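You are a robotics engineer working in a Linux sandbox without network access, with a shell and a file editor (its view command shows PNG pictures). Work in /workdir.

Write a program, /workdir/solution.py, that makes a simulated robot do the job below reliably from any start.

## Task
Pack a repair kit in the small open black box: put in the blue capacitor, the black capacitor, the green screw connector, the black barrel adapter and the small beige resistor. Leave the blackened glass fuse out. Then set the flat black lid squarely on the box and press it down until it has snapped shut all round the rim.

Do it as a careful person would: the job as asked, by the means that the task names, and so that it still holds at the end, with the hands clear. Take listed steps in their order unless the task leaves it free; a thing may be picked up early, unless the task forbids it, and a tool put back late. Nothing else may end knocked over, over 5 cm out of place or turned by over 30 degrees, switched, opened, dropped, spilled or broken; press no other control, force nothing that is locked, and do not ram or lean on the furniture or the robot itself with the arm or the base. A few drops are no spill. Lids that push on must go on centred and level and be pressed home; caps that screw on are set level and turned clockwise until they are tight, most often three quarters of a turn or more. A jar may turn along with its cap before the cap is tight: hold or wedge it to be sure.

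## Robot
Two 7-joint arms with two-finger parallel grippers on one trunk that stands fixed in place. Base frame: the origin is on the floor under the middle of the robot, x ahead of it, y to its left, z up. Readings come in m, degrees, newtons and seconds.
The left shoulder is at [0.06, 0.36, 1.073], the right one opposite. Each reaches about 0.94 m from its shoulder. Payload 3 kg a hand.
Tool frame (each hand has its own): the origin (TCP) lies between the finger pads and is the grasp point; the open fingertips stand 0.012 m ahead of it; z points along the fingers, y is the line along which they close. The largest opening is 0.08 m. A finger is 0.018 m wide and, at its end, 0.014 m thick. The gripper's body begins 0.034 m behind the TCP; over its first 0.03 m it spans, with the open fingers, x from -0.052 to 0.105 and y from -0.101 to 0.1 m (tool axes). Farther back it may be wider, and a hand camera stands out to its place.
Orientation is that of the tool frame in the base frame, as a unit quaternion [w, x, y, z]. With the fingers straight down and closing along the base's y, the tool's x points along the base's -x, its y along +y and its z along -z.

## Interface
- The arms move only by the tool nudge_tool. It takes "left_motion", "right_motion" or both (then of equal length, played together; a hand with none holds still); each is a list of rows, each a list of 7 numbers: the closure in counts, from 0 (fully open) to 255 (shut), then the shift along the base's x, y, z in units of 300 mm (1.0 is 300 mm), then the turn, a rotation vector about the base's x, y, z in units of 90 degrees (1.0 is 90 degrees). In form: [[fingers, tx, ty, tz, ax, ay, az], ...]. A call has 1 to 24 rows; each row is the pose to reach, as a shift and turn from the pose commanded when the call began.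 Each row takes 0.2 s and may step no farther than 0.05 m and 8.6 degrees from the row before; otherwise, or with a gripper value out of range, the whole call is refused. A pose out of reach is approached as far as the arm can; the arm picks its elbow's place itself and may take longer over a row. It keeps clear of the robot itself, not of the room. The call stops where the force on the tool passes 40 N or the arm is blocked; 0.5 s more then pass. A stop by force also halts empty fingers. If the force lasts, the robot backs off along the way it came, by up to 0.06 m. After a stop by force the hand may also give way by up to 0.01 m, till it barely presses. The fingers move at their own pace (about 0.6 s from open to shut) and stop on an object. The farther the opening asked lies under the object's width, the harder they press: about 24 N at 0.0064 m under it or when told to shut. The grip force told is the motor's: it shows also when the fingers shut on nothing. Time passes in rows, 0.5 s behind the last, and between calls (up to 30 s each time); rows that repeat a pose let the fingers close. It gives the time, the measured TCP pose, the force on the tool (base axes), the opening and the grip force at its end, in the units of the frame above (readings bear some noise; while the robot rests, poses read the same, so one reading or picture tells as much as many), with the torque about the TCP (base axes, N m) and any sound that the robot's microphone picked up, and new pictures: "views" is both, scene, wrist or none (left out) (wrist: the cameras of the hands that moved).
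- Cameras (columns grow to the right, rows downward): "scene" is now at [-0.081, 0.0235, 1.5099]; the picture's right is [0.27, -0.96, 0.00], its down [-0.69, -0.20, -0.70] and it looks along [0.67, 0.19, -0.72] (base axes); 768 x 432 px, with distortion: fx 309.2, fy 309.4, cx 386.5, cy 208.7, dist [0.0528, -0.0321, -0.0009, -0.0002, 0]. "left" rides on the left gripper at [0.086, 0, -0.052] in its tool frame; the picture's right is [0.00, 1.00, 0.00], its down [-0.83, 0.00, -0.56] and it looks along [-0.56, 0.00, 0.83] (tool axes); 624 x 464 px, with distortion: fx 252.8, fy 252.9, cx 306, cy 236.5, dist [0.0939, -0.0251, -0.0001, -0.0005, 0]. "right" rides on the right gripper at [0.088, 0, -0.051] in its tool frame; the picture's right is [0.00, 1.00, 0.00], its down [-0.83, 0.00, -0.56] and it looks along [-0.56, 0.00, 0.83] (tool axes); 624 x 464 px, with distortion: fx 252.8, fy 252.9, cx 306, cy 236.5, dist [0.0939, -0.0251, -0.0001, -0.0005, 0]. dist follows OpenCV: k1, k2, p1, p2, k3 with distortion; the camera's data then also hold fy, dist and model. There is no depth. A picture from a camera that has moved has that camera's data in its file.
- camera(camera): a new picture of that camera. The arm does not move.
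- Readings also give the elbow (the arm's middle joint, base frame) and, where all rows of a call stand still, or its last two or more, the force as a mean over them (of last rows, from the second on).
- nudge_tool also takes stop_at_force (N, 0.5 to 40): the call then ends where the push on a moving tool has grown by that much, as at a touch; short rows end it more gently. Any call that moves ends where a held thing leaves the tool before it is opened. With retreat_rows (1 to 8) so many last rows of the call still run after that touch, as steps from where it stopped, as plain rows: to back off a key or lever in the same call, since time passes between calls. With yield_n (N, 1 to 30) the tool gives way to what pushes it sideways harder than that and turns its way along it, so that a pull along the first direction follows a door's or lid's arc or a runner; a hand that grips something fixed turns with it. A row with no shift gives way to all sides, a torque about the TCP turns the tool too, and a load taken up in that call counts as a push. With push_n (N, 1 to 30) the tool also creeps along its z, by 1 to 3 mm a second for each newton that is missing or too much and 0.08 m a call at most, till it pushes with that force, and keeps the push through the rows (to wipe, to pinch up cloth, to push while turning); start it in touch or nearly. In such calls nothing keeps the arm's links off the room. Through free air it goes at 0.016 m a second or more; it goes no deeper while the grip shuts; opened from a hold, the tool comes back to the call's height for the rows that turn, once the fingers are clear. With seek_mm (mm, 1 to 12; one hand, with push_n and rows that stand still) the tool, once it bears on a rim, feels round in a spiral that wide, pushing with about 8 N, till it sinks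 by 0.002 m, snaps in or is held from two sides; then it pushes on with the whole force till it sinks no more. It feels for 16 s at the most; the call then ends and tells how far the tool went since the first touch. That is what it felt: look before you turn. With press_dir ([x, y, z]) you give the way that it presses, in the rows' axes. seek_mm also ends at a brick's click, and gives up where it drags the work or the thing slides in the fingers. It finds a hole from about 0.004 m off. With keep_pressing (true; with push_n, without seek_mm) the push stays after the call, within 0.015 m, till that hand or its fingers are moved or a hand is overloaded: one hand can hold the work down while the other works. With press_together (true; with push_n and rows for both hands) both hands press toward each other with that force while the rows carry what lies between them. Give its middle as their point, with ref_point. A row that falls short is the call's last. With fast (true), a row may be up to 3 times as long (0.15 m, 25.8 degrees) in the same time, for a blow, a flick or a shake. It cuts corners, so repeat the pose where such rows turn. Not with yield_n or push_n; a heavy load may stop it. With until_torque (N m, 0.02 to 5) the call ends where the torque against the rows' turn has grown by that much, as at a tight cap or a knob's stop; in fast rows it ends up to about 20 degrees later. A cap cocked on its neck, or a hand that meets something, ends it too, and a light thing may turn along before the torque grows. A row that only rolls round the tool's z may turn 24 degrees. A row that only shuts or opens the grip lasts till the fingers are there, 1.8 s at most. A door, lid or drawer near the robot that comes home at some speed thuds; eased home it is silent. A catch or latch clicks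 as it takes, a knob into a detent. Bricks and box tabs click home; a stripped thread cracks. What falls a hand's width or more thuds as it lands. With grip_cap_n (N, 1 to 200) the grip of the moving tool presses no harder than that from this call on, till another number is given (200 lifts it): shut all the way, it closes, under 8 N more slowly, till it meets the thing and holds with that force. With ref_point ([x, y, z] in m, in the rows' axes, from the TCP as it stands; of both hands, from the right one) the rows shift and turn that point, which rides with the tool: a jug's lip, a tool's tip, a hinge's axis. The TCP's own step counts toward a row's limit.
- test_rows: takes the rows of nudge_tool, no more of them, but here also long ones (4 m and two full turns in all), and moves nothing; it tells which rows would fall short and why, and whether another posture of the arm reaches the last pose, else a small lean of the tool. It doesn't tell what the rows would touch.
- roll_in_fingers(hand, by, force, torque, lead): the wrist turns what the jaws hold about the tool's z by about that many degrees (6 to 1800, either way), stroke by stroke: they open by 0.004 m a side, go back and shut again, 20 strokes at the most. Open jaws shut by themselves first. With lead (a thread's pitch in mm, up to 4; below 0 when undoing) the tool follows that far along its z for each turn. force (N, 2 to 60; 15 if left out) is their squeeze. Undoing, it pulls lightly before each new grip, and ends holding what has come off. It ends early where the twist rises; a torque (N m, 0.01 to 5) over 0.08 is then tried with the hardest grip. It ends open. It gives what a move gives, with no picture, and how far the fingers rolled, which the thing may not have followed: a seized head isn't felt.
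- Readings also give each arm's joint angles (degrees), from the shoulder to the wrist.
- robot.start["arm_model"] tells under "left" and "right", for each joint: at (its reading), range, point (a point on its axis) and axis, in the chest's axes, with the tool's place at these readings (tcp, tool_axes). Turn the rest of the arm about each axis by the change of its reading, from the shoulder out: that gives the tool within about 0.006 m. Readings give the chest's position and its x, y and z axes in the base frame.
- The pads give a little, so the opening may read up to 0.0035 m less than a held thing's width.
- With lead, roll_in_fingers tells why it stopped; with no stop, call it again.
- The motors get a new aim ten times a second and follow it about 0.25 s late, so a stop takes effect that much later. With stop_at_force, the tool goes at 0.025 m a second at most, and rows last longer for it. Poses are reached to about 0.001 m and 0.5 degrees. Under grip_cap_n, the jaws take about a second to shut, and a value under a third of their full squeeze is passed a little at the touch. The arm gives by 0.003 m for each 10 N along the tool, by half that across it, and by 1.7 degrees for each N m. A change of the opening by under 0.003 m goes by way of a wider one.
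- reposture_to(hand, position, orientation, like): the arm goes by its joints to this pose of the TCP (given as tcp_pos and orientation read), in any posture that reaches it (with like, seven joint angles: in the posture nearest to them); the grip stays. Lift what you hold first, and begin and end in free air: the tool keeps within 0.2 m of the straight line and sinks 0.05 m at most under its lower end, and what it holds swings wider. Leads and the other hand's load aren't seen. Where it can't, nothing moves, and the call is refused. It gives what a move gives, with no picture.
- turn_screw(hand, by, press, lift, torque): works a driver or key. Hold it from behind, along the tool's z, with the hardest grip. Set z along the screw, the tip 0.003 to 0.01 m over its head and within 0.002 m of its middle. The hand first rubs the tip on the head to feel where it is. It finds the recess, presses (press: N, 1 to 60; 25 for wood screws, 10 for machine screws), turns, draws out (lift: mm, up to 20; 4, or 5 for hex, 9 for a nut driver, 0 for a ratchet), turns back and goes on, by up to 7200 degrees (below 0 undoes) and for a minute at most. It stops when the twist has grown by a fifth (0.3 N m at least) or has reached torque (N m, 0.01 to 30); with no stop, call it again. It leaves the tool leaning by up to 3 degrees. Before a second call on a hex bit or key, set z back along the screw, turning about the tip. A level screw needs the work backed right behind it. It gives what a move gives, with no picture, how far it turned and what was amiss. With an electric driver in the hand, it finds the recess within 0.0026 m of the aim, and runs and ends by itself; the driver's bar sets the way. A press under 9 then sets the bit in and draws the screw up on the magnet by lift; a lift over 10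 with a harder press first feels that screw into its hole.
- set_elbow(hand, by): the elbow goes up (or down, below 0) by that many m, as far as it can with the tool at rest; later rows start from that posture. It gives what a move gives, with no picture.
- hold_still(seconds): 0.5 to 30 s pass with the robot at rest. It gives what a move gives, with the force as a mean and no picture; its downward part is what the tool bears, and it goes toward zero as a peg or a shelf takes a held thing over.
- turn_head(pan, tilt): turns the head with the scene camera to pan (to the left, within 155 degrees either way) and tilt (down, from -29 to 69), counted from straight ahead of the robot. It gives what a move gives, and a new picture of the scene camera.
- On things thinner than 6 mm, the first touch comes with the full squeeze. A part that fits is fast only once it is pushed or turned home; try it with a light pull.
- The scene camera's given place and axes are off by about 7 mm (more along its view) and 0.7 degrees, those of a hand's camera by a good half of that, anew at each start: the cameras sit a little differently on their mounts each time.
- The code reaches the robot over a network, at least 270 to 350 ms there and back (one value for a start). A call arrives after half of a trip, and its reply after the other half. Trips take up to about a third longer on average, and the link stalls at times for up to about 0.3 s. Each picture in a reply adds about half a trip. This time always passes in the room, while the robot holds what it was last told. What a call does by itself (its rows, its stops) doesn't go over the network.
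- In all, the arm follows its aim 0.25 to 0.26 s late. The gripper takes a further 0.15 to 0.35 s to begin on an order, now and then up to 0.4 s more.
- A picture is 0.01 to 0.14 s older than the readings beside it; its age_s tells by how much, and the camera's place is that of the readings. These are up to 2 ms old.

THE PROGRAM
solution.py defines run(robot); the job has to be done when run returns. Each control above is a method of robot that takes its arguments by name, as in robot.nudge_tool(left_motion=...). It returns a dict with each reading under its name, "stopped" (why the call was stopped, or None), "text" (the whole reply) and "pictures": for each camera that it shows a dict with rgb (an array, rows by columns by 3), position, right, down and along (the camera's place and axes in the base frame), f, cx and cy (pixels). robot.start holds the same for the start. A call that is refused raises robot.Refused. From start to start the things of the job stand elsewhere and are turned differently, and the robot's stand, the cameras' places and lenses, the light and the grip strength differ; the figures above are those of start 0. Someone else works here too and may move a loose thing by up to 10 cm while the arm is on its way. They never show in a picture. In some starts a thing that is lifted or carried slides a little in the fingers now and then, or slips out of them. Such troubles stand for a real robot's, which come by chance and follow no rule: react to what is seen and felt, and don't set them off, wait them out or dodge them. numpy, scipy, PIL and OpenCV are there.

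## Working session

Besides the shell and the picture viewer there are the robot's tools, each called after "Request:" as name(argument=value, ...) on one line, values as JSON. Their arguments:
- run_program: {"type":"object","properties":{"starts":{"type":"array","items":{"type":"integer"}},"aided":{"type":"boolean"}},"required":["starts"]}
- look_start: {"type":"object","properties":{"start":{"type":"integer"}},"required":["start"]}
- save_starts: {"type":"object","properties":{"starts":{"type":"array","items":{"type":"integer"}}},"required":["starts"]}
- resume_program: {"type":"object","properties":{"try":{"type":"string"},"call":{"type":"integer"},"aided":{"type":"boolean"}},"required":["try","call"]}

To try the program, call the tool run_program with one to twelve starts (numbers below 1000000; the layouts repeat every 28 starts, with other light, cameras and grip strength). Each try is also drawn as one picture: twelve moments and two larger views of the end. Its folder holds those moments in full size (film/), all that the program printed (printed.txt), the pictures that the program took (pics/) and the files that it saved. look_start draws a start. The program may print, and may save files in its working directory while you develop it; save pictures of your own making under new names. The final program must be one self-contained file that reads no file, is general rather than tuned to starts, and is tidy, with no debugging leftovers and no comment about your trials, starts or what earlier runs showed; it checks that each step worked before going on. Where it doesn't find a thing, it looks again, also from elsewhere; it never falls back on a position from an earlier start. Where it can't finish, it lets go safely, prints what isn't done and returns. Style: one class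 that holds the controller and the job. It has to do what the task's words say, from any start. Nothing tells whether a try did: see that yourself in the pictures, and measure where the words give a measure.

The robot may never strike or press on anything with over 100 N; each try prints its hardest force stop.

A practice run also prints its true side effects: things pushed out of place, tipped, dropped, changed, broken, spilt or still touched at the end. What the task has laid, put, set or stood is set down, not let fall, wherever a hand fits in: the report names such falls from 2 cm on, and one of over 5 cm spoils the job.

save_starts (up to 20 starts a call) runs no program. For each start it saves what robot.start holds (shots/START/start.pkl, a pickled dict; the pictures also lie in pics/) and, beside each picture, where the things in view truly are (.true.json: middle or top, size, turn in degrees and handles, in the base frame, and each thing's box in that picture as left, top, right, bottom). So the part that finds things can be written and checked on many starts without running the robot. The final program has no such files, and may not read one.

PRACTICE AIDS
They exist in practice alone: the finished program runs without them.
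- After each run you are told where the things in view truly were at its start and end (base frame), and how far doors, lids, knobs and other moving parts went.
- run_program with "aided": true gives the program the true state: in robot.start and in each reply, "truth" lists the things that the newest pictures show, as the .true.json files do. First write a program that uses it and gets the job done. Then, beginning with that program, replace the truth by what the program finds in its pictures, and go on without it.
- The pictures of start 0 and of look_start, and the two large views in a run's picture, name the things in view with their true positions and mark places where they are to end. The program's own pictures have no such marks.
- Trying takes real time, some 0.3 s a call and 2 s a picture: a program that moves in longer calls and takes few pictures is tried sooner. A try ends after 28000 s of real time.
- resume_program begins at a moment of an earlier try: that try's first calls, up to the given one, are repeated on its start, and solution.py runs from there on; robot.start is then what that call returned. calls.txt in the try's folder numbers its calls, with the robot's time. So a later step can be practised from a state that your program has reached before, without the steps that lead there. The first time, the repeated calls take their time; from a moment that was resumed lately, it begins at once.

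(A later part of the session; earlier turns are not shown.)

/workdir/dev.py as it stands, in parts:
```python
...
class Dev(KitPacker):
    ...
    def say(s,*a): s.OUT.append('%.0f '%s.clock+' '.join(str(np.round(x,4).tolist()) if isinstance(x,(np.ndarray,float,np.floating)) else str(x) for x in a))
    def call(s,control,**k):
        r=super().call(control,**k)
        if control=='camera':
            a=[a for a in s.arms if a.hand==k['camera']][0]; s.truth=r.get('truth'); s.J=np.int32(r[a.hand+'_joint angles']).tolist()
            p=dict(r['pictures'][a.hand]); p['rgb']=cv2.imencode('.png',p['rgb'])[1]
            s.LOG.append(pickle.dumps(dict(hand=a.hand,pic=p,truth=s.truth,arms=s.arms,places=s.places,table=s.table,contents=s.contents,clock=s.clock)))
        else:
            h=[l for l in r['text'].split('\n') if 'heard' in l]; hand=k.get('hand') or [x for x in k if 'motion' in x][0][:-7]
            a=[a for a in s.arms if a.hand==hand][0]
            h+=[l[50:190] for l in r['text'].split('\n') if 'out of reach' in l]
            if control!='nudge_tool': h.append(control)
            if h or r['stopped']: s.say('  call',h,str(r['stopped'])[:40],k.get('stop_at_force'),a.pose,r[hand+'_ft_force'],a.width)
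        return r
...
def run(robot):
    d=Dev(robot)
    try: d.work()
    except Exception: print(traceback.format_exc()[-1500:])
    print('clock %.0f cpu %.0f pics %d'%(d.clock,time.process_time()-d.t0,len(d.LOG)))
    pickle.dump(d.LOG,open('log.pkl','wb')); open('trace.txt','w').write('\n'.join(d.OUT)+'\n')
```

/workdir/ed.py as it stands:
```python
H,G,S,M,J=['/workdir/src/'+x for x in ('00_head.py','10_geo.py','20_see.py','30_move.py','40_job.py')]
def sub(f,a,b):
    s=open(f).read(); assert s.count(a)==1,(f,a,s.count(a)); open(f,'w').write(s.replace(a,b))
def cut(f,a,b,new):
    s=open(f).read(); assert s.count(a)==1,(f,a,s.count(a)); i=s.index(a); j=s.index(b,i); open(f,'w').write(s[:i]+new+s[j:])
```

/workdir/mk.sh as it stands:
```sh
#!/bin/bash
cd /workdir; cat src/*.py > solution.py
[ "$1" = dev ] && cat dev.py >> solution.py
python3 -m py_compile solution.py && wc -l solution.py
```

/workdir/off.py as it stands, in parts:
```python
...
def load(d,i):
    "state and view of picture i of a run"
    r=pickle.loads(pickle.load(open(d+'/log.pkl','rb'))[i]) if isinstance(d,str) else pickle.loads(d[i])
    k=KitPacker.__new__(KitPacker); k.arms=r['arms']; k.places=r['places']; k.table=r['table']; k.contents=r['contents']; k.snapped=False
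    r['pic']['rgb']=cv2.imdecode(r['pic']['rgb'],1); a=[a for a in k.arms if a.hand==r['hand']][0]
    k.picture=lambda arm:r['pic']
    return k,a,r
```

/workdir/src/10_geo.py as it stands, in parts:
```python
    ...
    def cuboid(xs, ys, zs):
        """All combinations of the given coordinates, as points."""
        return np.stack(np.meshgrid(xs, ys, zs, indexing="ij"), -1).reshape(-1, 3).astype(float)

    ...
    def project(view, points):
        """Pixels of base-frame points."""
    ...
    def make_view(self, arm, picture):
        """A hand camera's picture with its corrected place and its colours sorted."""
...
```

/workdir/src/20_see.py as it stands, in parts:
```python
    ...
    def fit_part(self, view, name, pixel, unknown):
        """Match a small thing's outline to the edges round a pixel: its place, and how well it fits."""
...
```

Request:
run_program(starts=[0,19,22,7,13,16], aided=true)

```text
start 0: the program ran to its end; ended at 8 s after 3 calls; force stops 0; side effects: none; picture: runs/022_start0/film.png
truly, at the start (base frame, m): capacitor middle [0.7, 0.187, 0.748], turned 0.0 degrees; project box middle [0.844, 0.043, 0.756], turned -178.0 degrees; capacitor middle [0.79, 0.188, 0.748], turned 0.0 degrees; screw connector middle [0.618, 0.054, 0.745], turned 4.0 degrees; barrel adapter middle [0.66, -0.038, 0.746], turned 0.0 degrees; small resistor middle [0.657, 0.046, 0.744], turned -44.0 degrees; project box lid middle [0.75, -0.12, 0.744], turned 0.0 degrees
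truly, at the end (base frame, m): capacitor middle [0.7, 0.187, 0.748], turned 0.0 degrees; project box middle [0.844, 0.043, 0.756], turned -178.0 degrees; capacitor middle [0.79, 0.188, 0.748], turned 0.0 degrees; screw connector middle [0.618, 0.054, 0.745], turned 4.0 degrees; barrel adapter middle [0.66, -0.038, 0.746], turned 0.0 degrees; small resistor middle [0.657, 0.046, 0.744], turned -44.0 degrees; project box lid middle [0.75, -0.12, 0.744], turned 0.0 degrees; blackened fuse middle [0.88, -0.03, 0.743], turned 0.0 degrees; microfibre cloth middle [0.761, 0.521, 0.743]
Traceback (most recent call last):
  File "solution.py", line 1167, in run
    try: d.work()
         ~~~~~~^^
  File "solution.py", line 1100, in work
    closed = (self.persist(self.explore) and self.fill_box()
              ~~~~~~~~~~~~^^^^^^^^^^^^^^
  File "solution.py", line 1078, in persist
    step(*arguments)
    ~~~~^^^^^^^^^^^^
  File "solution.py", line 726, in explore
    pictures.append(self.picture(arm))
                    ~~~~~~~~~~~~^^^^^
  File "solution.py", line 637, in picture
    return self.call("camera", camera=arm.hand)["pictures"][arm.hand]
           ~~~~~~~~~^^^^^^^^^^^^^^^^^^^^^^^^^^^
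  File "solution.py", line 1126, in call
    a=[a for a in s.arms if a.hand==k['camera']][0]; s.truth=r.get('truth'); s.J=np.int32(r[a.hand+'_joint angles']).tolist()
                                                                                          ~^^^^^^^^^^^^^^^^^^^^^^^^
KeyError: 'right_joint angles'

clock 8 cpu 1 pics 0

start 19: the program ran to its end; ended at 8 s after 3 calls; force stops 0; side effects: none; picture: runs/022_start19/film.png
truly, at the start (base frame, m): capacitor middle [0.7, 0.137, 0.748], turned 0.0 degrees; project box middle [0.702, 0.05, 0.756], turned -2.0 degrees; capacitor middle [0.79, 0.138, 0.748], turned 0.0 degrees; screw connector middle [0.83, 0.088, 0.745], turned 21.0 degrees; barrel adapter middle [0.66, -0.088, 0.746], turned 0.0 degrees; small resistor middle [0.743, 0.29, 0.744], turned -172.0 degrees; project box lid middle [0.75, -0.17, 0.744], turned 0.0 degrees; microfibre cloth middle [0.761, 0.471, 0.743]
truly, at the end (base frame, m): capacitor middle [0.7, 0.137, 0.748], turned 0.0 degrees; project box middle [0.702, 0.05, 0.756], turned -2.0 degrees; capacitor middle [0.79, 0.138, 0.748], turned 0.0 degrees; screw connector middle [0.83, 0.088, 0.745], turned 21.0 degrees; barrel adapter middle [0.66, -0.088, 0.746], turned 0.0 degrees; small resistor middle [0.743, 0.29, 0.744], turned -172.0 degrees; project box lid middle [0.75, -0.17, 0.744], turned 0.0 degrees; blackened fuse middle [0.88, -0.08, 0.743], turned 0.0 degrees; microfibre cloth middle [0.761, 0.471, 0.743]
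Traceback (most recent call last):
  File "solution.py", line 1167, in run
    try: d.work()
         ~~~~~~^^
  File "solution.py", line 1100, in work
    closed = (self.persist(self.explore) and self.fill_box()
              ~~~~~~~~~~~~^^^^^^^^^^^^^^
  File "solution.py", line 1078, in persist
    step(*arguments)
    ~~~~^^^^^^^^^^^^
  File "solution.py", line 726, in explore
    pictures.append(self.picture(arm))
                    ~~~~~~~~~~~~^^^^^
  File "solution.py", line 637, in picture
    return self.call("camera", camera=arm.hand)["pictures"][arm.hand]
           ~~~~~~~~~^^^^^^^^^^^^^^^^^^^^^^^^^^^
  File "solution.py", line 1126, in call
    a=[a for a in s.arms if a.hand==k['camera']][0]; s.truth=r.get('truth'); s.J=np.int32(r[a.hand+'_joint angles']).tolist()
                                                                                          ~^^^^^^^^^^^^^^^^^^^^^^^^
KeyError: 'right_joint angles'

clock 8 cpu 1 pics 0

start 22: the program ran to its end; ended at 8 s after 3 calls; force stops 0; side effects: none; picture: runs/022_start22/film.png
truly, at the start (base frame, m): capacitor middle [0.7, 0.137, 0.748], turned 0.0 degrees; project box middle [0.918, 0.072, 0.756], turned -22.0 degrees; capacitor middle [0.79, 0.138, 0.748], turned 0.0 degrees; screw connector middle [0.61, -0.073, 0.745], turned -88.0 degrees; barrel adapter middle [0.66, -0.088, 0.746], turned 0.0 degrees; small resistor middle [0.823, 0.198, 0.744], turned -21.0 degrees; project box lid middle [0.75, -0.17, 0.744], turned 0.0 degrees; microfibre cloth middle [0.761, 0.471, 0.743]
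truly, at the end (base frame, m): capacitor middle [0.7, 0.137, 0.748], turned 0.0 degrees; project box middle [0.918, 0.072, 0.756], turned -22.0 degrees; capacitor middle [0.79, 0.138, 0.748], turned 0.0 degrees; screw connector middle [0.61, -0.073, 0.745], turned -88.0 degrees; barrel adapter middle [0.66, -0.088, 0.746], turned 0.0 degrees; small resistor middle [0.823, 0.198, 0.744], turned -21.0 degrees; project box lid middle [0.75, -0.17, 0.744], turned 0.0 degrees; blackened fuse middle [0.88, -0.08, 0.743], turned 0.0 degrees; microfibre cloth middle [0.761, 0.471, 0.743]
Traceback (most recent call last):
  File "solution.py", line 1167, in run
    try: d.work()
         ~~~~~~^^
  File "solution.py", line 1100, in work
    closed = (self.persist(self.explore) and self.fill_box()
              ~~~~~~~~~~~~^^^^^^^^^^^^^^
  File "solution.py", line 1078, in persist
    step(*arguments)
    ~~~~^^^^^^^^^^^^
  File "solution.py", line 726, in explore
    pictures.append(self.picture(arm))
                    ~~~~~~~~~~~~^^^^^
  File "solution.py", line 637, in picture
    return self.call("camera", camera=arm.hand)["pictures"][arm.hand]
           ~~~~~~~~~^^^^^^^^^^^^^^^^^^^^^^^^^^^
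  File "solution.py", line 1126, in call
    a=[a for a in s.arms if a.hand==k['camera']][0]; s.truth=r.get('truth'); s.J=np.int32(r[a.hand+'_joint angles']).tolist()
                                                                                          ~^^^^^^^^^^^^^^^^^^^^^^^^
KeyError: 'right_joint angles'

clock 8 cpu 1 pics 0

start 7: the program ran to its end; ended at 8 s after 3 calls; force stops 0; side effects: none; picture: runs/022_start7/film.png
truly, at the start (base frame, m): capacitor middle [0.7, 0.187, 0.748], turned 0.0 degrees; project box middle [0.804, 0.011, 0.756], turned -115.0 degrees; capacitor middle [0.79, 0.188, 0.748], turned 0.0 degrees; screw connector middle [0.706, -0.03, 0.745], turned -178.0 degrees; barrel adapter middle [0.66, -0.038, 0.746], turned 0.0 degrees; small resistor middle [0.921, 0.259, 0.744], turned 166.0 degrees; project box lid middle [0.75, -0.12, 0.744], turned 0.0 degrees; blackened fuse middle [0.88, -0.03, 0.743], turned 0.0 degrees
truly, at the end (base frame, m): capacitor middle [0.7, 0.187, 0.748], turned 0.0 degrees; project box middle [0.804, 0.011, 0.756], turned -115.0 degrees; capacitor middle [0.79, 0.188, 0.748], turned 0.0 degrees; screw connector middle [0.706, -0.03, 0.745], turned -178.0 degrees; barrel adapter middle [0.66, -0.038, 0.746], turned 0.0 degrees; small resistor middle [0.921, 0.259, 0.744], turned 166.0 degrees; project box lid middle [0.75, -0.12, 0.744], turned 0.0 degrees; blackened fuse middle [0.88, -0.03, 0.743], turned 0.0 degrees; microfibre cloth middle [0.761, 0.521, 0.743]
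Traceback (most recent call last):
  File "solution.py", line 1167, in run
    try: d.work()
         ~~~~~~^^
  File "solution.py", line 1100, in work
    closed = (self.persist(self.explore) and self.fill_box()
              ~~~~~~~~~~~~^^^^^^^^^^^^^^
  File "solution.py", line 1078, in persist
    step(*arguments)
    ~~~~^^^^^^^^^^^^
  File "solution.py", line 726, in explore
    pictures.append(self.picture(arm))
                    ~~~~~~~~~~~~^^^^^
  File "solution.py", line 637, in picture
    return self.call("camera", camera=arm.hand)["pictures"][arm.hand]
           ~~~~~~~~~^^^^^^^^^^^^^^^^^^^^^^^^^^^
  File "solution.py", line 1126, in call
    a=[a for a in s.arms if a.hand==k['camera']][0]; s.truth=r.get('truth'); s.J=np.int32(r[a.hand+'_joint angles']).tolist()
                                                                                          ~^^^^^^^^^^^^^^^^^^^^^^^^
KeyError: 'right_joint angles'

clock 7 cpu 1 pics 0

start 13: the program ran to its end; ended at 9 s after 3 calls; force stops 0; side effects: none; picture: runs/022_start13/film.png
truly, at the start (base frame, m): capacitor middle [0.7, 0.087, 0.748], turned 0.0 degrees; project box middle [0.749, 0.005, 0.756], turned -157.0 degrees; capacitor middle [0.79, 0.088, 0.748], turned 0.0 degrees; screw connector middle [0.872, 0.109, 0.745], turned 36.0 degrees; barrel adapter middle [0.66, -0.138, 0.746], turned 0.0 degrees; small resistor middle [0.594, 0.217, 0.744], turned 57.0 degrees; microfibre cloth middle [0.761, 0.421, 0.743]; project box lid middle [0.75, -0.22, 0.744], turned 0.0 degrees
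truly, at the end (base frame, m): capacitor middle [0.7, 0.087, 0.748], turned 0.0 degrees; project box middle [0.749, 0.005, 0.756], turned -157.0 degrees; capacitor middle [0.79, 0.088, 0.748], turned 0.0 degrees; screw connector middle [0.872, 0.109, 0.745], turned 36.0 degrees; barrel adapter middle [0.66, -0.138, 0.746], turned 0.0 degrees; small resistor middle [0.594, 0.217, 0.744], turned 57.0 degrees; project box lid middle [0.75, -0.22, 0.744], turned 0.0 degrees; blackened fuse middle [0.88, -0.13, 0.743], turned 0.0 degrees; microfibre cloth middle [0.761, 0.421, 0.743]
Traceback (most recent call last):
  File "solution.py", line 1167, in run
    try: d.work()
         ~~~~~~^^
  File "solution.py", line 1100, in work
    closed = (self.persist(self.explore) and self.fill_box()
              ~~~~~~~~~~~~^^^^^^^^^^^^^^
  File "solution.py", line 1078, in persist
    step(*arguments)
    ~~~~^^^^^^^^^^^^
  File "solution.py", line 726, in explore
    pictures.append(self.picture(arm))
                    ~~~~~~~~~~~~^^^^^
  File "solution.py", line 637, in picture
    return self.call("camera", camera=arm.hand)["pictures"][arm.hand]
           ~~~~~~~~~^^^^^^^^^^^^^^^^^^^^^^^^^^^
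  File "solution.py", line 1126, in call
    a=[a for a in s.arms if a.hand==k['camera']][0]; s.truth=r.get('truth'); s.J=np.int32(r[a.hand+'_joint angles']).tolist()
                                                                                          ~^^^^^^^^^^^^^^^^^^^^^^^^
KeyError: 'right_joint angles'

clock 8 cpu 1 pics 0

start 16: the program ran to its end; ended at 8 s after 3 calls; force stops 0; side effects: none; picture: runs/022_start16/film.png
truly, at the start (base frame, m): capacitor middle [0.7, 0.137, 0.748], turned 0.0 degrees; project box middle [0.745, -0.064, 0.756], turned -130.0 degrees; capacitor middle [0.79, 0.138, 0.748], turned 0.0 degrees; screw connector middle [0.593, 0.242, 0.745], turned -117.0 degrees; barrel adapter middle [0.66, -0.088, 0.746], turned 0.0 degrees; small resistor middle [0.716, 0.248, 0.744], turned 135.0 degrees; project box lid middle [0.75, -0.17, 0.744], turned 0.0 degrees
truly, at the end (base frame, m): capacitor middle [0.7, 0.137, 0.748], turned 0.0 degrees; project box middle [0.745, -0.064, 0.756], turned -130.0 degrees; capacitor middle [0.79, 0.138, 0.748], turned 0.0 degrees; screw connector middle [0.593, 0.242, 0.745], turned -117.0 degrees; barrel adapter middle [0.66, -0.088, 0.746], turned 0.0 degrees; small resistor middle [0.716, 0.248, 0.744], turned 135.0 degrees; project box lid middle [0.75, -0.17, 0.744], turned 0.0 degrees; blackened fuse middle [0.88, -0.08, 0.743], turned 0.0 degrees; microfibre cloth middle [0.761, 0.471, 0.743]
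Traceback (most recent call last):
  File "solution.py", line 1167, in run
    try: d.work()
         ~~~~~~^^
  File "solution.py", line 1100, in work
    closed = (self.persist(self.explore) and self.fill_box()
              ~~~~~~~~~~~~^^^^^^^^^^^^^^
  File "solution.py", line 1078, in persist
    step(*arguments)
    ~~~~^^^^^^^^^^^^
  File "solution.py", line 726, in explore
    pictures.append(self.picture(arm))
                    ~~~~~~~~~~~~^^^^^
  File "solution.py", line 637, in picture
    return self.call("camera", camera=arm.hand)["pictures"][arm.hand]
           ~~~~~~~~~^^^^^^^^^^^^^^^^^^^^^^^^^^^
  File "solution.py", line 1126, in call
    a=[a for a in s.arms if a.hand==k['camera']][0]; s.truth=r.get('truth'); s.J=np.int32(r[a.hand+'_joint angles']).tolist()
                                                                                          ~^^^^^^^^^^^^^^^^^^^^^^^^
KeyError: 'right_joint angles'

clock 8 cpu 1 pics 0
```

```bash
cd /workdir; rm -rf runs/022_*; python3 - <<'E'
from ed import *
sub('dev.py',"; s.J=np.int32(r[a.hand+'_joint angles']).tolist()","")
sub('dev.py',"            if control!='nudge_tool'","            s.J=np.int32(r[hand+'_joint angles']).tolist()\n            if control!='nudge_tool'")
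sub('dev.py',"except Exception: print(traceback.format_exc()[-1500:])","except Exception: d.say(traceback.format_exc()); print('CRASH',traceback.format_exc()[-150:])")
E
./mk.sh dev
```

```text
1171 solution.py
```

Request:
run_program(starts=[0,19,22,7,13,16], aided=true)

```text
start 0: the program ran to its end; ended at 306 s after 142 calls; force stops 0; side effects: none; picture: runs/023_start0/film.png
truly, at the start (base frame, m): capacitor middle [0.7, 0.187, 0.748], turned 0.0 degrees; project box middle [0.844, 0.043, 0.756], turned -178.0 degrees; capacitor middle [0.79, 0.188, 0.748], turned 0.0 degrees; screw connector middle [0.618, 0.054, 0.745], turned 4.0 degrees; barrel adapter middle [0.66, -0.038, 0.746], turned 0.0 degrees; small resistor middle [0.657, 0.046, 0.744], turned -44.0 degrees; project box lid middle [0.75, -0.12, 0.744], turned 0.0 degrees
truly, at the end (base frame, m): capacitor middle [0.599, 0.167, 0.752], turned 92.0 degrees; project box middle [0.601, 0.147, 0.756], turned -178.0 degrees; capacitor middle [0.601, 0.124, 0.752], turned 92.0 degrees; screw connector middle [0.594, 0.145, 0.749], turned 100.0 degrees; barrel adapter middle [0.619, 0.152, 0.751], turned 93.0 degrees; small resistor middle [0.571, 0.146, 0.748], turned -180.0 degrees; project box lid middle [0.601, 0.147, 0.778], turned 1.0 degrees; microfibre cloth middle [0.761, 0.521, 0.743]
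Setback: the right hand has not arrived.
Setback: the right hand has not arrived.
Setback: the right hand has not arrived.
The kit is packed and the lid is shut.
clock 306 cpu 19 pics 28

start 19: the program ran to its end; ended at 275 s after 134 calls; force stops 0; side effects: none; picture: runs/023_start19/film.png
truly, at the start (base frame, m): capacitor middle [0.7, 0.137, 0.748], turned 0.0 degrees; project box middle [0.702, 0.05, 0.756], turned -2.0 degrees; capacitor middle [0.79, 0.138, 0.748], turned 0.0 degrees; screw connector middle [0.83, 0.088, 0.745], turned 21.0 degrees; barrel adapter middle [0.66, -0.088, 0.746], turned 0.0 degrees; small resistor middle [0.743, 0.29, 0.744], turned -172.0 degrees; project box lid middle [0.75, -0.17, 0.744], turned 0.0 degrees; microfibre cloth middle [0.761, 0.471, 0.743]
truly, at the end (base frame, m): capacitor middle [0.704, 0.07, 0.752], turned 87.0 degrees; project box middle [0.707, 0.051, 0.756], turned -2.0 degrees; capacitor middle [0.701, 0.033, 0.752], turned 87.0 degrees; screw connector middle [0.703, 0.053, 0.749], turned 88.0 degrees; barrel adapter middle [0.731, 0.048, 0.751], turned 88.0 degrees; small resistor middle [0.68, 0.053, 0.748], turned 178.0 degrees; microfibre cloth middle [0.761, 0.47, 0.743]; project box lid middle [0.707, 0.051, 0.778], turned -2.0 degrees
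Setback: the right hand has not arrived.
Setback: the right hand has not arrived.
Setback: the right hand has not arrived.
The kit is packed and the lid is shut.
clock 275 cpu 20 pics 26

start 22: the program ran to its end; ended at 285 s after 140 calls; force stops 0; side effects: none; picture: runs/023_start22/film.png
truly, at the start (base frame, m): capacitor middle [0.7, 0.137, 0.748], turned 0.0 degrees; project box middle [0.918, 0.072, 0.756], turned -22.0 degrees; capacitor middle [0.79, 0.138, 0.748], turned 0.0 degrees; screw connector middle [0.61, -0.073, 0.745], turned -88.0 degrees; barrel adapter middle [0.66, -0.088, 0.746], turned 0.0 degrees; small resistor middle [0.823, 0.198, 0.744], turned -21.0 degrees; project box lid middle [0.75, -0.17, 0.744], turned 0.0 degrees; microfibre cloth middle [0.761, 0.471, 0.743]
truly, at the end (base frame, m): capacitor middle [0.723, -0.019, 0.752], turned 67.0 degrees; project box middle [0.73, 0.002, 0.756], turned -23.0 degrees; capacitor middle [0.74, 0.018, 0.752], turned 67.0 degrees; screw connector middle [0.733, 0.001, 0.749], turned -113.0 degrees; barrel adapter middle [0.714, 0.008, 0.754], turned 66.0 degrees; small resistor middle [0.757, -0.011, 0.748], turned -23.0 degrees; microfibre cloth middle [0.761, 0.471, 0.743]
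Setback: the right hand has not arrived.
The kit is packed and the lid is shut.
clock 284 cpu 19 pics 28

start 7: the program ran to its end; ended at 1207 s after 580 calls; force stops 0; side effects: none; picture: runs/023_start7/film.png
truly, at the start (base frame, m): capacitor middle [0.7, 0.187, 0.748], turned 0.0 degrees; project box middle [0.804, 0.011, 0.756], turned -115.0 degrees; capacitor middle [0.79, 0.188, 0.748], turned 0.0 degrees; screw connector middle [0.706, -0.03, 0.745], turned -178.0 degrees; barrel adapter middle [0.66, -0.038, 0.746], turned 0.0 degrees; small resistor middle [0.921, 0.259, 0.744], turned 166.0 degrees; project box lid middle [0.75, -0.12, 0.744], turned 0.0 degrees; blackened fuse middle [0.88, -0.03, 0.743], turned 0.0 degrees
truly, at the end (base frame, m): capacitor middle [0.644, 0.092, 0.752], turned -24.0 degrees; project box middle [0.665, 0.087, 0.756], turned -114.0 degrees; capacitor middle [0.762, 0.127, 0.748], turned 128.0 degrees; screw connector middle [0.663, 0.083, 0.749], turned 156.0 degrees; barrel adapter middle [0.671, 0.102, 0.754], turned -27.0 degrees; microfibre cloth middle [0.761, 0.521, 0.743]; project box lid middle [0.75, -0.12, 0.744], turned 0.0 degrees
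Setback: the black capacitor is not to be found.
Setback: the black capacitor is not to be found.
Setback: the black capacitor is not to be found.
Setback: the black capacitor is not to be found.
Setback: the black capacitor is not to be found.
Setback: the black capacitor is not to be found.
Setback: the black capacitor is not to be found.
Giving up: the time allowed has run out.
Not done: the black capacitor is not in the box.
Not done: the barrel adapter is not in the box.
Not done: the lid is not shut.
clock 1207 cpu 163 pics 247

start 13: the program ran to its end; ended at 298 s after 138 calls; force stops 0; side effects: none; picture: runs/023_start13/film.png
truly, at the start (base frame, m): capacitor middle [0.7, 0.087, 0.748], turned 0.0 degrees; project box middle [0.749, 0.005, 0.756], turned -157.0 degrees; capacitor middle [0.79, 0.088, 0.748], turned 0.0 degrees; screw connector middle [0.872, 0.109, 0.745], turned 36.0 degrees; barrel adapter middle [0.66, -0.138, 0.746], turned 0.0 degrees; small resistor middle [0.594, 0.217, 0.744], turned 57.0 degrees; microfibre cloth middle [0.761, 0.421, 0.743]; project box lid middle [0.75, -0.22, 0.744], turned 0.0 degrees
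truly, at the end (base frame, m): capacitor middle [0.713, 0.002, 0.752], turned 113.0 degrees; project box middle [0.721, -0.015, 0.756], turned -157.0 degrees; capacitor middle [0.728, -0.036, 0.752], turned 112.0 degrees; screw connector middle [0.722, -0.021, 0.749], turned 113.0 degrees; barrel adapter middle [0.746, -0.004, 0.751], turned 113.0 degrees; small resistor middle [0.698, -0.025, 0.748], turned 24.0 degrees; microfibre cloth middle [0.761, 0.421, 0.743]
Setback: the right hand has not arrived.
The kit is packed and the lid is shut.
clock 298 cpu 19 pics 28

start 16: the program ran to its end; ended at 282 s after 129 calls; force stops 0; side effects: none; picture: runs/023_start16/film.png
truly, at the start (base frame, m): capacitor middle [0.7, 0.137, 0.748], turned 0.0 degrees; project box middle [0.745, -0.064, 0.756], turned -130.0 degrees; capacitor middle [0.79, 0.138, 0.748], turned 0.0 degrees; screw connector middle [0.593, 0.242, 0.745], turned -117.0 degrees; barrel adapter middle [0.66, -0.088, 0.746], turned 0.0 degrees; small resistor middle [0.716, 0.248, 0.744], turned 135.0 degrees; project box lid middle [0.75, -0.17, 0.744], turned 0.0 degrees
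truly, at the end (base frame, m): capacitor middle [0.695, 0.035, 0.752], turned 139.0 degrees; project box middle [0.707, 0.028, 0.756], turned -131.0 degrees; capacitor middle [0.722, 0.01, 0.752], turned 139.0 degrees; screw connector middle [0.705, 0.022, 0.749], turned -41.0 degrees; barrel adapter middle [0.72, 0.04, 0.754], turned -35.0 degrees; small resistor middle [0.69, 0.006, 0.748], turned 49.0 degrees; microfibre cloth middle [0.761, 0.471, 0.743]
Setback: the right hand has not arrived.
The kit is packed and the lid is shut.
clock 282 cpu 20 pics 29
```

```bash
cd /workdir; for s in 0 19 22 13 16; do grep -B1 -A1 "RECOVER" runs/023_start$s/trace.txt | cut -c1-230 | head -8; done; head -75 runs/023_start7/trace.txt | cut -c1-200
```

```text
262   call ['heard: snap'] None 24 [0.5768, 0.1458, 0.79, 1.1451, -0.8032, 0.1066] [-2.6, -2.3, 19.4] 0.0227
262 RECOVER
264   call [] stopped in row 2 (right hand): the force 4 [0.5764, 0.145, 0.7902, 1.1459, -0.4583, -0.0046] [0.6, 1.0, 1.0] 0.0227
--
272   call [] stopped in row 14 (right hand): the forc 16 [0.6351, 0.1304, 0.7895, 1.2603, 0.1158, -0.1133] [0.5, -0.4, 1.0] 0.0
280 RECOVER
280 release right None [0.6342, 0.1627, 0.7894, 1.8329, -0.2328, 0.2255]
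282 RECOVER
232   call ['heard: snap'] None 24 [0.6784, 0.0498, 0.7903, -1.6059, -0.568, 0.3517] [-2.6, -1.6, 15.5] 0.0226
232 RECOVER
233   call [] stopped in row 2 (right hand): the force 4 [0.6777, 0.0492, 0.7904, -1.4906, -0.3392, 0.3482] [-1.2, -0.5, 1.6] 0.0226
--
242   call [] stopped in row 14 (right hand): the forc 16 [0.7345, 0.0315, 0.7895, -1.8333, -0.1146, 0.0018] [-0.5, -0.2, -0.2] 0.0
249 RECOVER
249 release right None [0.7355, 0.0648, 0.7893, -1.8332, -0.1164, -0.1127]
251 RECOVER
259   call ['heard: snap'] None 24 [0.7029, 0.0087, 0.7902, -21.567, -0.8365, 0.5094] [-3.3, 0.0, 20.2] 0.0227
259 RECOVER
260   call [] stopped in row 2 (right hand): the force 4 [0.703, 0.0087, 0.7904, -21.567, -0.8365, 0.5094] [-0.2, -0.2, 1.3] 0.0227
274   call ['heard: snap'] None 24 [0.6938, -0.0264, 0.7903, 23.0693, -0.2245, -0.0458] [-3.7, -2.0, 22.5] 0.0229
274 RECOVER
275   call [] stopped in row 2 (right hand): the force 4 [0.6944, -0.0263, 0.7905, 23.0693, -0.2245, -0.0458] [0.7, -0.2, 2.1] 0.0229
256   call ['heard: snap'] None 24 [0.6878, 0.0069, 0.7899, 49.1345, -0.3601, -0.0387] [-4.9, -2.9, 21.6] 0.0227
256 RECOVER
258   call [] stopped in row 3 (right hand): the force 4 [0.6884, 0.0068, 0.7894, 49.1345, -0.3601, -0.0387] [-0.4, 0.0, 2.6] 0.0227
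10 calib right True [-3.0895, 3.1589, 1.9981]
21   call [] stopped in row 24 (right hand): the forc 3 [0.7091, -0.2115, 0.7523, 162.8648, -0.1133, 0.0171] [-0.3, -0.6, 1.2] 0.0197
24   call [] stopped in row 7 (right hand): the force 2.5 [0.7092, -0.2117, 0.7522, 162.8648, -0.1133, 0.0171] [0.4, -0.9, 1.0] 0.0197
24 table 0.7408 0.7399
24   scan 2 lid:e-0.1,1.3,-0.1 box:e0.8,1.8,0.1 screw:e0.0,3.4,-2.0 barre:e-0.3,7.8,0.0 [-11, 52, 26, 95, -33, 40, -130]
24   scan 2 lid:e-0.8,1.4,0.0 box:e-0.7,0.9,0.3 screw:e-1.8,1.3,-2.0 black:e-38.4,-218.5,3.0 fuse:879,-27,90 [-11, 52, 26, 95, -33, 40, -130]
39 calib left True [-2.5198, 4.5996, -0.3248]
39   scan 4 box:e0.3,0.0,0.1 blue :e0.1,1.6,0.0 screw:e0.2,0.2,-8.0 resis:e2.6,1.6,-1.0 fuse:e0.3,-4.7,0.0 black:e0.8,0.6,0.0 barre:e0.3,5.9,0.0 [21, 47, 14, 76, -53, 52, -88]
39   scan 4 box:e0.7,-0.8,0.3 lid:e0.9,-1.0,0.0 blue :e-0.0,0.8,0.0 screw:e-0.2,-1.2,13.0 fuse:e1.0,-3.7,0.0 black:e0.8,-0.5,0.0 barre:e0.4,4.8,0.0 [21, 47, 14, 76, -53, 52, -88]
42   scan 5 box:e0.0,-1.2,0.3 lid:e0.4,-1.4,0.3 screw:e-0.7,-1.8,13.0 black:e-0.2,-0.2,0.0 fuse:e0.6,-4.5,0.0 [21, 53, 12, 75, -57, 43, -86]
42 grasp box left [0.7746, 0.0234, 0.7719, -114.6636, 0.0, 0.0] skew 0 open 0.018 w 0.0025
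46   scan 6 box:e-0.2,-2.1,-0.1 [14, 72, 24, 46, -25, 65, -81]
51 took box 0.0028 [-0.5543, -0.483, -0.8]
59   call [] stopped in row 7 (left hand): the force  3 [0.6372, 0.0988, 0.7709, -114.5915, 0.0965, 0.0619] [0.4, 0.6, 0.3] 0.0028
59 release left box [0.6372, 0.0988, 0.7709, -114.5915, 0.0965, 0.0619]
64   scan 7 box:e0.6,-1.4,0.4 blue :e0.6,0.3,0.0 [20, 35, 14, 105, -59, 50, -58]
67   scan 8 blue :e0.0,-0.6,0.0 black:e0.8,-1.6,0.0 [15, 38, 9, 105, -59, 47, -56]
67 grasp blue capacitor left [0.7, 0.1864, 0.7556, 180.0, 0.0, 0.0] skew 0 open 0.036 w 0.025
71   scan 9 box:e-0.7,-3.5,0.1 blue :e-1.3,-0.9,0.0 barre:e129.2,223.9,0.0 [-16, 48, 35, 98, -38, 44, -142]
78 took blue capacitor 0.0244 [-0.1109, 0.1712, -0.15]
78 slot [-3.0, 18.0, 19.6489, 90.0]
82   scan 10 box:e-1.2,-1.5,0.1 [-11, 49, 39, 100, -42, 46, -155]
88 release left blue capacitor [0.6504, 0.0899, 0.7589, -204.5976, 0.1364, 0.0876]
95   scan 11 fuse:e41.4,284.4,75.0 black:e-0.5,-1.5,-2.0 [15, 50, 8, 82, -52, 52, -67]
98   scan 12 barre:e101.7,164.0,-51.0 [20, 49, 9, 85, -55, 52, -65]
101   scan 13 box:e-0.2,-0.6,0.5 screw:e-0.0,-0.6,-2.0 resis:e2.3,1.6,-1.0 fuse:e0.3,-4.4,0.0 barre:e102.2,165.8,-51.0 black:e11.6,-121.8,28.0 [17, 35, 13, 87, -47, 61, -75]
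106   scan 14 box:e-0.4,0.8,0.6 lid:e0.5,-1.8,-0.2 screw:e1.1,-1.5,-2.0 barre:e0.2,4.1,0.0 [30, 46, 13, 91, -59, 51, -61]
109   scan 15 box:e-0.1,-0.6,0.5 screw:e-1.2,0.2,-2.0 resis:e3.1,1.3,-1.0 fuse:e0.0,-4.4,0.0 black:e0.5,0.4,-8.0 barre:e0.2,5.8,0.0 [16, 27, 14, 99, -48, 58, -71]
113   scan 16 barre:e101.6,164.2,-48.0 [19, 48, 9, 85, -54, 52, -65]
116   scan 17 box:e-0.2,-0.4,0.5 screw:e0.1,-0.6,-2.0 resis:e2.7,2.4,-1.0 fuse:e0.4,-4.3,0.0 barre:e101.7,165.4,-51.0 black:e11.6,-121.5,28.0 [18, 35, 12, 87, -48, 61, -74]
120   scan 18 box:e-0.2,0.9,0.5 lid:e0.5,-1.7,-0.2 screw:e1.2,-1.4,-2.0 barre:e0.2,4.2,0.0 [30, 46, 13, 91, -59, 51, -61]
124   scan 19 box:e0.0,0.1,0.5 lid:e0.5,-0.3,-0.1 screw:e0.7,-0.3,-2.0 fuse:e1.4,0.6,3.0 barre:e103.1,168.1,-54.0 [28, 31, 17, 93, -50, 61, -71]
127   scan 20 lid:e0.7,-1.3,-0.2 box:e-2.7,-0.2,0.2 screw:e-0.3,-1.5,-2.0 fuse:e45.6,286.5,75.0 barre:e100.7,166.8,-54.0 black:e11.3,-123.1,25.0 [19, 46, 15, 76, -54, 52, -88]
130   scan 21 box:e-0.4,0.9,0.5 lid:e0.4,-1.7,-0.2 screw:e0.4,-1.4,-2.0 barre:e0.0,4.2,0.0 [30, 46, 13, 91, -59, 52, -60]
134   scan 22 box:e0.6,0.3,0.5 lid:e1.0,-0.2,-0.1 screw:e1.3,-0.2,-2.0 fuse:e1.9,0.2,-3.0 barre:e103.5,168.3,-51.0 [28, 32, 17, 92, -50, 61, -72]
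136   scan 23 box:e0.8,-0.7,0.3 lid:e1.0,-1.1,-0.2 screw:e2.3,-1.3,-2.0 fuse:e2.0,-4.3,-3.0 barre:e0.7,4.5,0.0 black:e1.5,-0.2,1.0 [25, 17, 18, 118, -52, 52, -64]
140   scan 24 barre:e102.0,163.6,-51.0 [20, 49, 8, 84, -53, 52, -65]
144   scan 25 box:e-0.1,-0.5,0.5 screw:e0.1,-0.5,-2.0 resis:e2.4,1.5,-1.0 fuse:e0.3,-4.4,0.0 barre:e102.1,165.8,-51.0 black:e11.5,-121.6,28.0 [18, 35, 11, 86, -47, 62, -75]
148   scan 26 box:e-0.4,0.5,0.5 lid:e0.5,-2.3,-0.2 screw:e0.5,-1.8,-2.0 barre:e0.1,3.0,0.0 [30, 46, 14, 91, -60, 52, -60]
151   scan 27 box:e0.1,0.2,0.5 lid:e0.6,-0.3,-0.1 screw:e1.4,-0.2,-2.0 fuse:e1.5,0.0,0.0 barre:e103.4,168.3,-54.0 [27, 32, 18, 93, -51, 61, -71]
156   scan 28 resis:e3.3,-0.2,2.0 black:e0.4,-0.8,1.0 [11, 6, 9, 131, -49, 48, -62]
160   scan 29 barre:e101.7,163.6,-51.0 [19, 49, 9, 85, -55, 52, -64]
164   scan 30 box:e-0.2,-0.3,0.4 screw:e-0.0,-0.5,-2.0 resis:e2.5,1.8,-1.0 fuse:e0.2,-4.8,0.0 barre:e101.9,165.8,-51.0 black:e11.3,-121.2,28.0 [18, 35, 12, 86, -47, 61, -75]
168   scan 31 box:e-0.3,0.8,0.6 lid:e0.5,-1.8,-0.2 screw:e1.2,-1.5,-2.0 barre:e0.2,4.0,0.0 [30, 46, 13, 91, -58, 52, -62]
172   scan 32 box:e0.3,0.0,0.5 lid:e0.8,-0.5,-0.1 screw:e1.0,-0.5,-2.0 fuse:e1.7,0.2,3.0 barre:e103.3,168.0,-54.0 [27, 32, 19, 93, -51, 61, -71]
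176   scan 33 resis:e0.3,-0.2,2.0 barre:e101.4,163.9,-54.0 [5, 45, 10, 76, -49, 47, -96]
186   scan 34 lid:e-0.3,1.3,-0.1 screw:e-0.2,3.2,-2.0 fuse:e0.3,0.4,-3.0 barre:e-0.5,7.6,0.0 [-4, 34, 40, 95, -61, 68, -67]
189   scan 35 lid:e-0.9,1.5,0.0 screw:e-1.9,1.3,-2.0 fuse:e-0.9,1.2,-9.0 [6, 53, 38, 74, -72, 62, -83]
193   scan 36 lid:e-0.2,1.2,-0.1 box:e-0.6,1.5,0.2 screw:e0.7,1.4,-2.0 fuse:e0.9,1.5,0.0 barre:e-0.4,7.0,0.0 black:e0.6,3.0,-8.0 [0, 25, 49, 114, -63, 62, -58]
203   scan 37 barre:e101.9,163.6,-51.0 [16, 49, 13, 85, -57, 54, -64]
206   scan 38 box:e0.1,-0.5,0.4 screw:e0.3,-0.6,-2.0 resis:e2.4,2.1,-1.0 fuse:e0.6,-4.7,0.0 barre:e102.3,165.5,-51.0 black:e11.8,-121.6,28.0 [14, 35, 17, 87, -50, 62, -74]
210   scan 39 box:e-0.3,0.8,0.6 lid:e0.5,-1.7,-0.2 screw:e1.2,-1.4,-2.0 barre:e0.2,3.6,0.0 [28, 47, 17, 90, -61, 54, -60]
213   scan 40 lid:e0.7,-0.1,-0.1 box:e0.2,0.3,0.5 screw:e1.0,-0.2,-2.0 fuse:e1.7,0.6,3.0 barre:e103.0,168.0,-54.0 [23, 32, 23, 93, -54, 62, -70]
221   scan 41 lid:e0.9,1.6,0.1 [-27, 12, 48, 129, -56, 54, -58]
225   scan 42 lid:e-0.2,1.8,0.1 [-10, 52, 38, 72, -70, 60, -91]
225 RECOVER
225 release right None [0.8504, -0.22, 0.9546, 138.6696, 33.8586, 0.1579]
232   scan 43 box:e-1.7,0.7,0.3 lid:e-1.5,0.4,-0.2 screw:e-1.1,1.1,-2.0 barre:e-1.3,6.8,0.0 black:e-1.2,1.2,1.0 [18, 58, 40, 77, -76, 70, -63]
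243   scan 44 barre:e101.4,164.3,-51.0 [20, 48, 8, 86, -53, 51, -65]
247   scan 45 box:e-0.3,-0.6,0.4 screw:e-0.1,-0.6,-2.0 resis:e2.5,1.4,-1.0 fuse:e0.2,-5.0,0.0 barre:e102.1,165.6,-51.0 black:e11.4,-121.6,28.0 [18, 34, 11, 87, -47, 60, -75]
251   scan 46 box:e-0.2,0.9,0.5 lid:e0.7,-1.8,-0.2 screw:e0.8,-1.4,-2.0 barre:e0.4,4.0,0.0 [31, 46, 12, 91, -58, 51, -61]
255   scan 47 box:e0.2,-0.1,0.5 lid:e0.7,-0.4,-0.1 screw:e1.1,-0.3,-2.0 fuse:e1.5,0.5,0.0 barre:e103.1,167.9,-54.0 [29, 32, 16, 92, -50, 60, -72]
258   scan 48 box:e0.2,-0.4,0.5 resis:e3.2,1.3,-1.0 fuse:e0.4,-4.4,0.0 barre:e102.5,164.9,-51.0 black:e11.8,-121.3,28.0 [18, 26, 11, 99, -46, 58, -73]
262   scan 49 box:e-0.2,0.9,0.6 lid:e0.6,-1.7,-0.2 screw:e1.3,-1.3,-2.0 barre:e0.3,3.6,0.0 [32, 46, 11, 91, -57, 51, -62]
265   scan 50 box:e0.4,0.3,0.5 lid:e0.9,-0.0,-0.1 screw:e1.1,-0.1,-2.0 fuse:e1.8,0.0,0.0 barre:e103.4,168.5,-54.0 [29, 32, 16, 92, -49, 60, -72]
268   scan 51 lid:e0.9,-0.8,0.0 box:e-2.1,-0.0,0.1 screw:e-0.0,-1.1,-2.0 fuse:e1.0,-4.3,0.0 barre:e101.4,167.5,-54.0 black:e12.1,-122.4,25.0 [21, 45, 12, 78, -52, 50, -88]
272   scan 52 box:e-0.1,1.1,0.6 lid:e0.7,-1.6,-0.3 screw:e0.7,-1.1,-2.0 barre:e0.4,4.3,0.0 [32, 46, 12, 91, -58, 52, -61]
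275   scan 53 box:e0.2,-0.1,0.5 lid:e0.7,-0.4,-0.1 screw:e1.1,-0.5,-2.0 fuse:e1.7,-0.8,0.0 barre:e103.3,168.2,-54.0 [29, 31, 16, 93, -50, 60, -72]
278   scan 54 lid:e1.3,-0.8,-0.2 box:e1.0,-0.4,0.3 screw:e2.6,-1.0,-2.0 fuse:e2.8,-4.4,-3.0 barre:e1.0,4.3,0.0 black:e1.6,0.2,1.0 [27, 17, 17, 117, -51, 53, -64]
282   scan 55 barre:e101.7,164.3,-51.0 [21, 49, 7, 84, -52, 51, -66]
285   scan 56 box:e-0.4,-0.5,0.4 screw:e-0.4,-0.5,-2.0 resis:e2.1,1.7,-1.0 fuse:e0.1,-4.2,0.0 barre:e101.6,165.4,-51.0 black:e11.2,-121.7,28.0 [19, 35, 10, 87, -46, 61, -75]
289   scan 57 box:e-0.1,0.7,0.5 lid:e0.7,-2.0,-0.2 screw:e1.4,-1.6,-2.0 barre:e0.4,3.8,0.0 [32, 46, 11, 91, -57, 51, -61]
292   scan 58 box:e0.2,0.1,0.5 lid:e0.7,-0.2,-0.2 screw:e1.2,-0.3,1.0 fuse:e1.6,0.9,0.0 barre:e103.2,168.1,-51.0 [29, 31, 15, 93, -49, 60, -73]
296   scan 59 resis:e3.3,-0.0,-1.0 black:e1.0,-0.2,1.0 [14, 6, 6, 131, -49, 48, -62]
301   scan 60 barre:e101.7,164.3,-48.0 [21, 48, 7, 86, -52, 51, -66]
```

```bash
cd /workdir; python3 - <<'E'
from off import *
L=pickle.load(open('runs/023_start7/log.pkl','rb')); ims=[]
for i,p in ((8,(0.79,0.188)),(12,(0.762,0.127)),(13,(0.762,0.127)),(13,(0.671,0.066)),(14,(0.66,-0.038)),(15,(0.762,0.127))):
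    k,a,r=load(L,i); v=k.make_view(a,r['pic'])
    s=np.linspace(-0.03,0.03,400); g=k.cuboid(p[0]-s,p[1]-s,[0.747])
    px=k.project(v,g).reshape(400,400,2).astype(np.float32)
    im=cv2.remap(r['pic']['rgb'][...,::-1],px[...,0],px[...,1],cv2.INTER_CUBIC)
    c=k.project(v,np.r_[p,0.747]); print(i,[(n[:5],np.round(k.fit_part(v,n,c,v.hidden)[1],2)) for n in ('black capacitor','barrel adapter','fuse')])
    ims.append(im)
cv2.imwrite('tmp/a.png',np.vstack([np.hstack(ims[:3]),np.hstack(ims[3:])]))
E
```

```text
8 [('black', np.float32(0.68)), ('barre', np.float32(0.51)), ('fuse', np.float32(0.41))]
12 [('black', np.float32(0.56)), ('barre', np.float32(0.68)), ('fuse', np.float32(0.57))]
13 [('black', np.float32(0.64)), ('barre', np.float32(0.7)), ('fuse', np.float32(0.55))]
13 [('black', np.float32(0.1)), ('barre', np.float32(0.1)), ('fuse', np.float32(0.13))]
14 [('black', np.float32(0.59)), ('barre', np.float32(0.68)), ('fuse', np.float32(0.36))]
15 [('black', np.float32(0.67)), ('barre', np.float32(0.7)), ('fuse', np.float32(0.58))]
```

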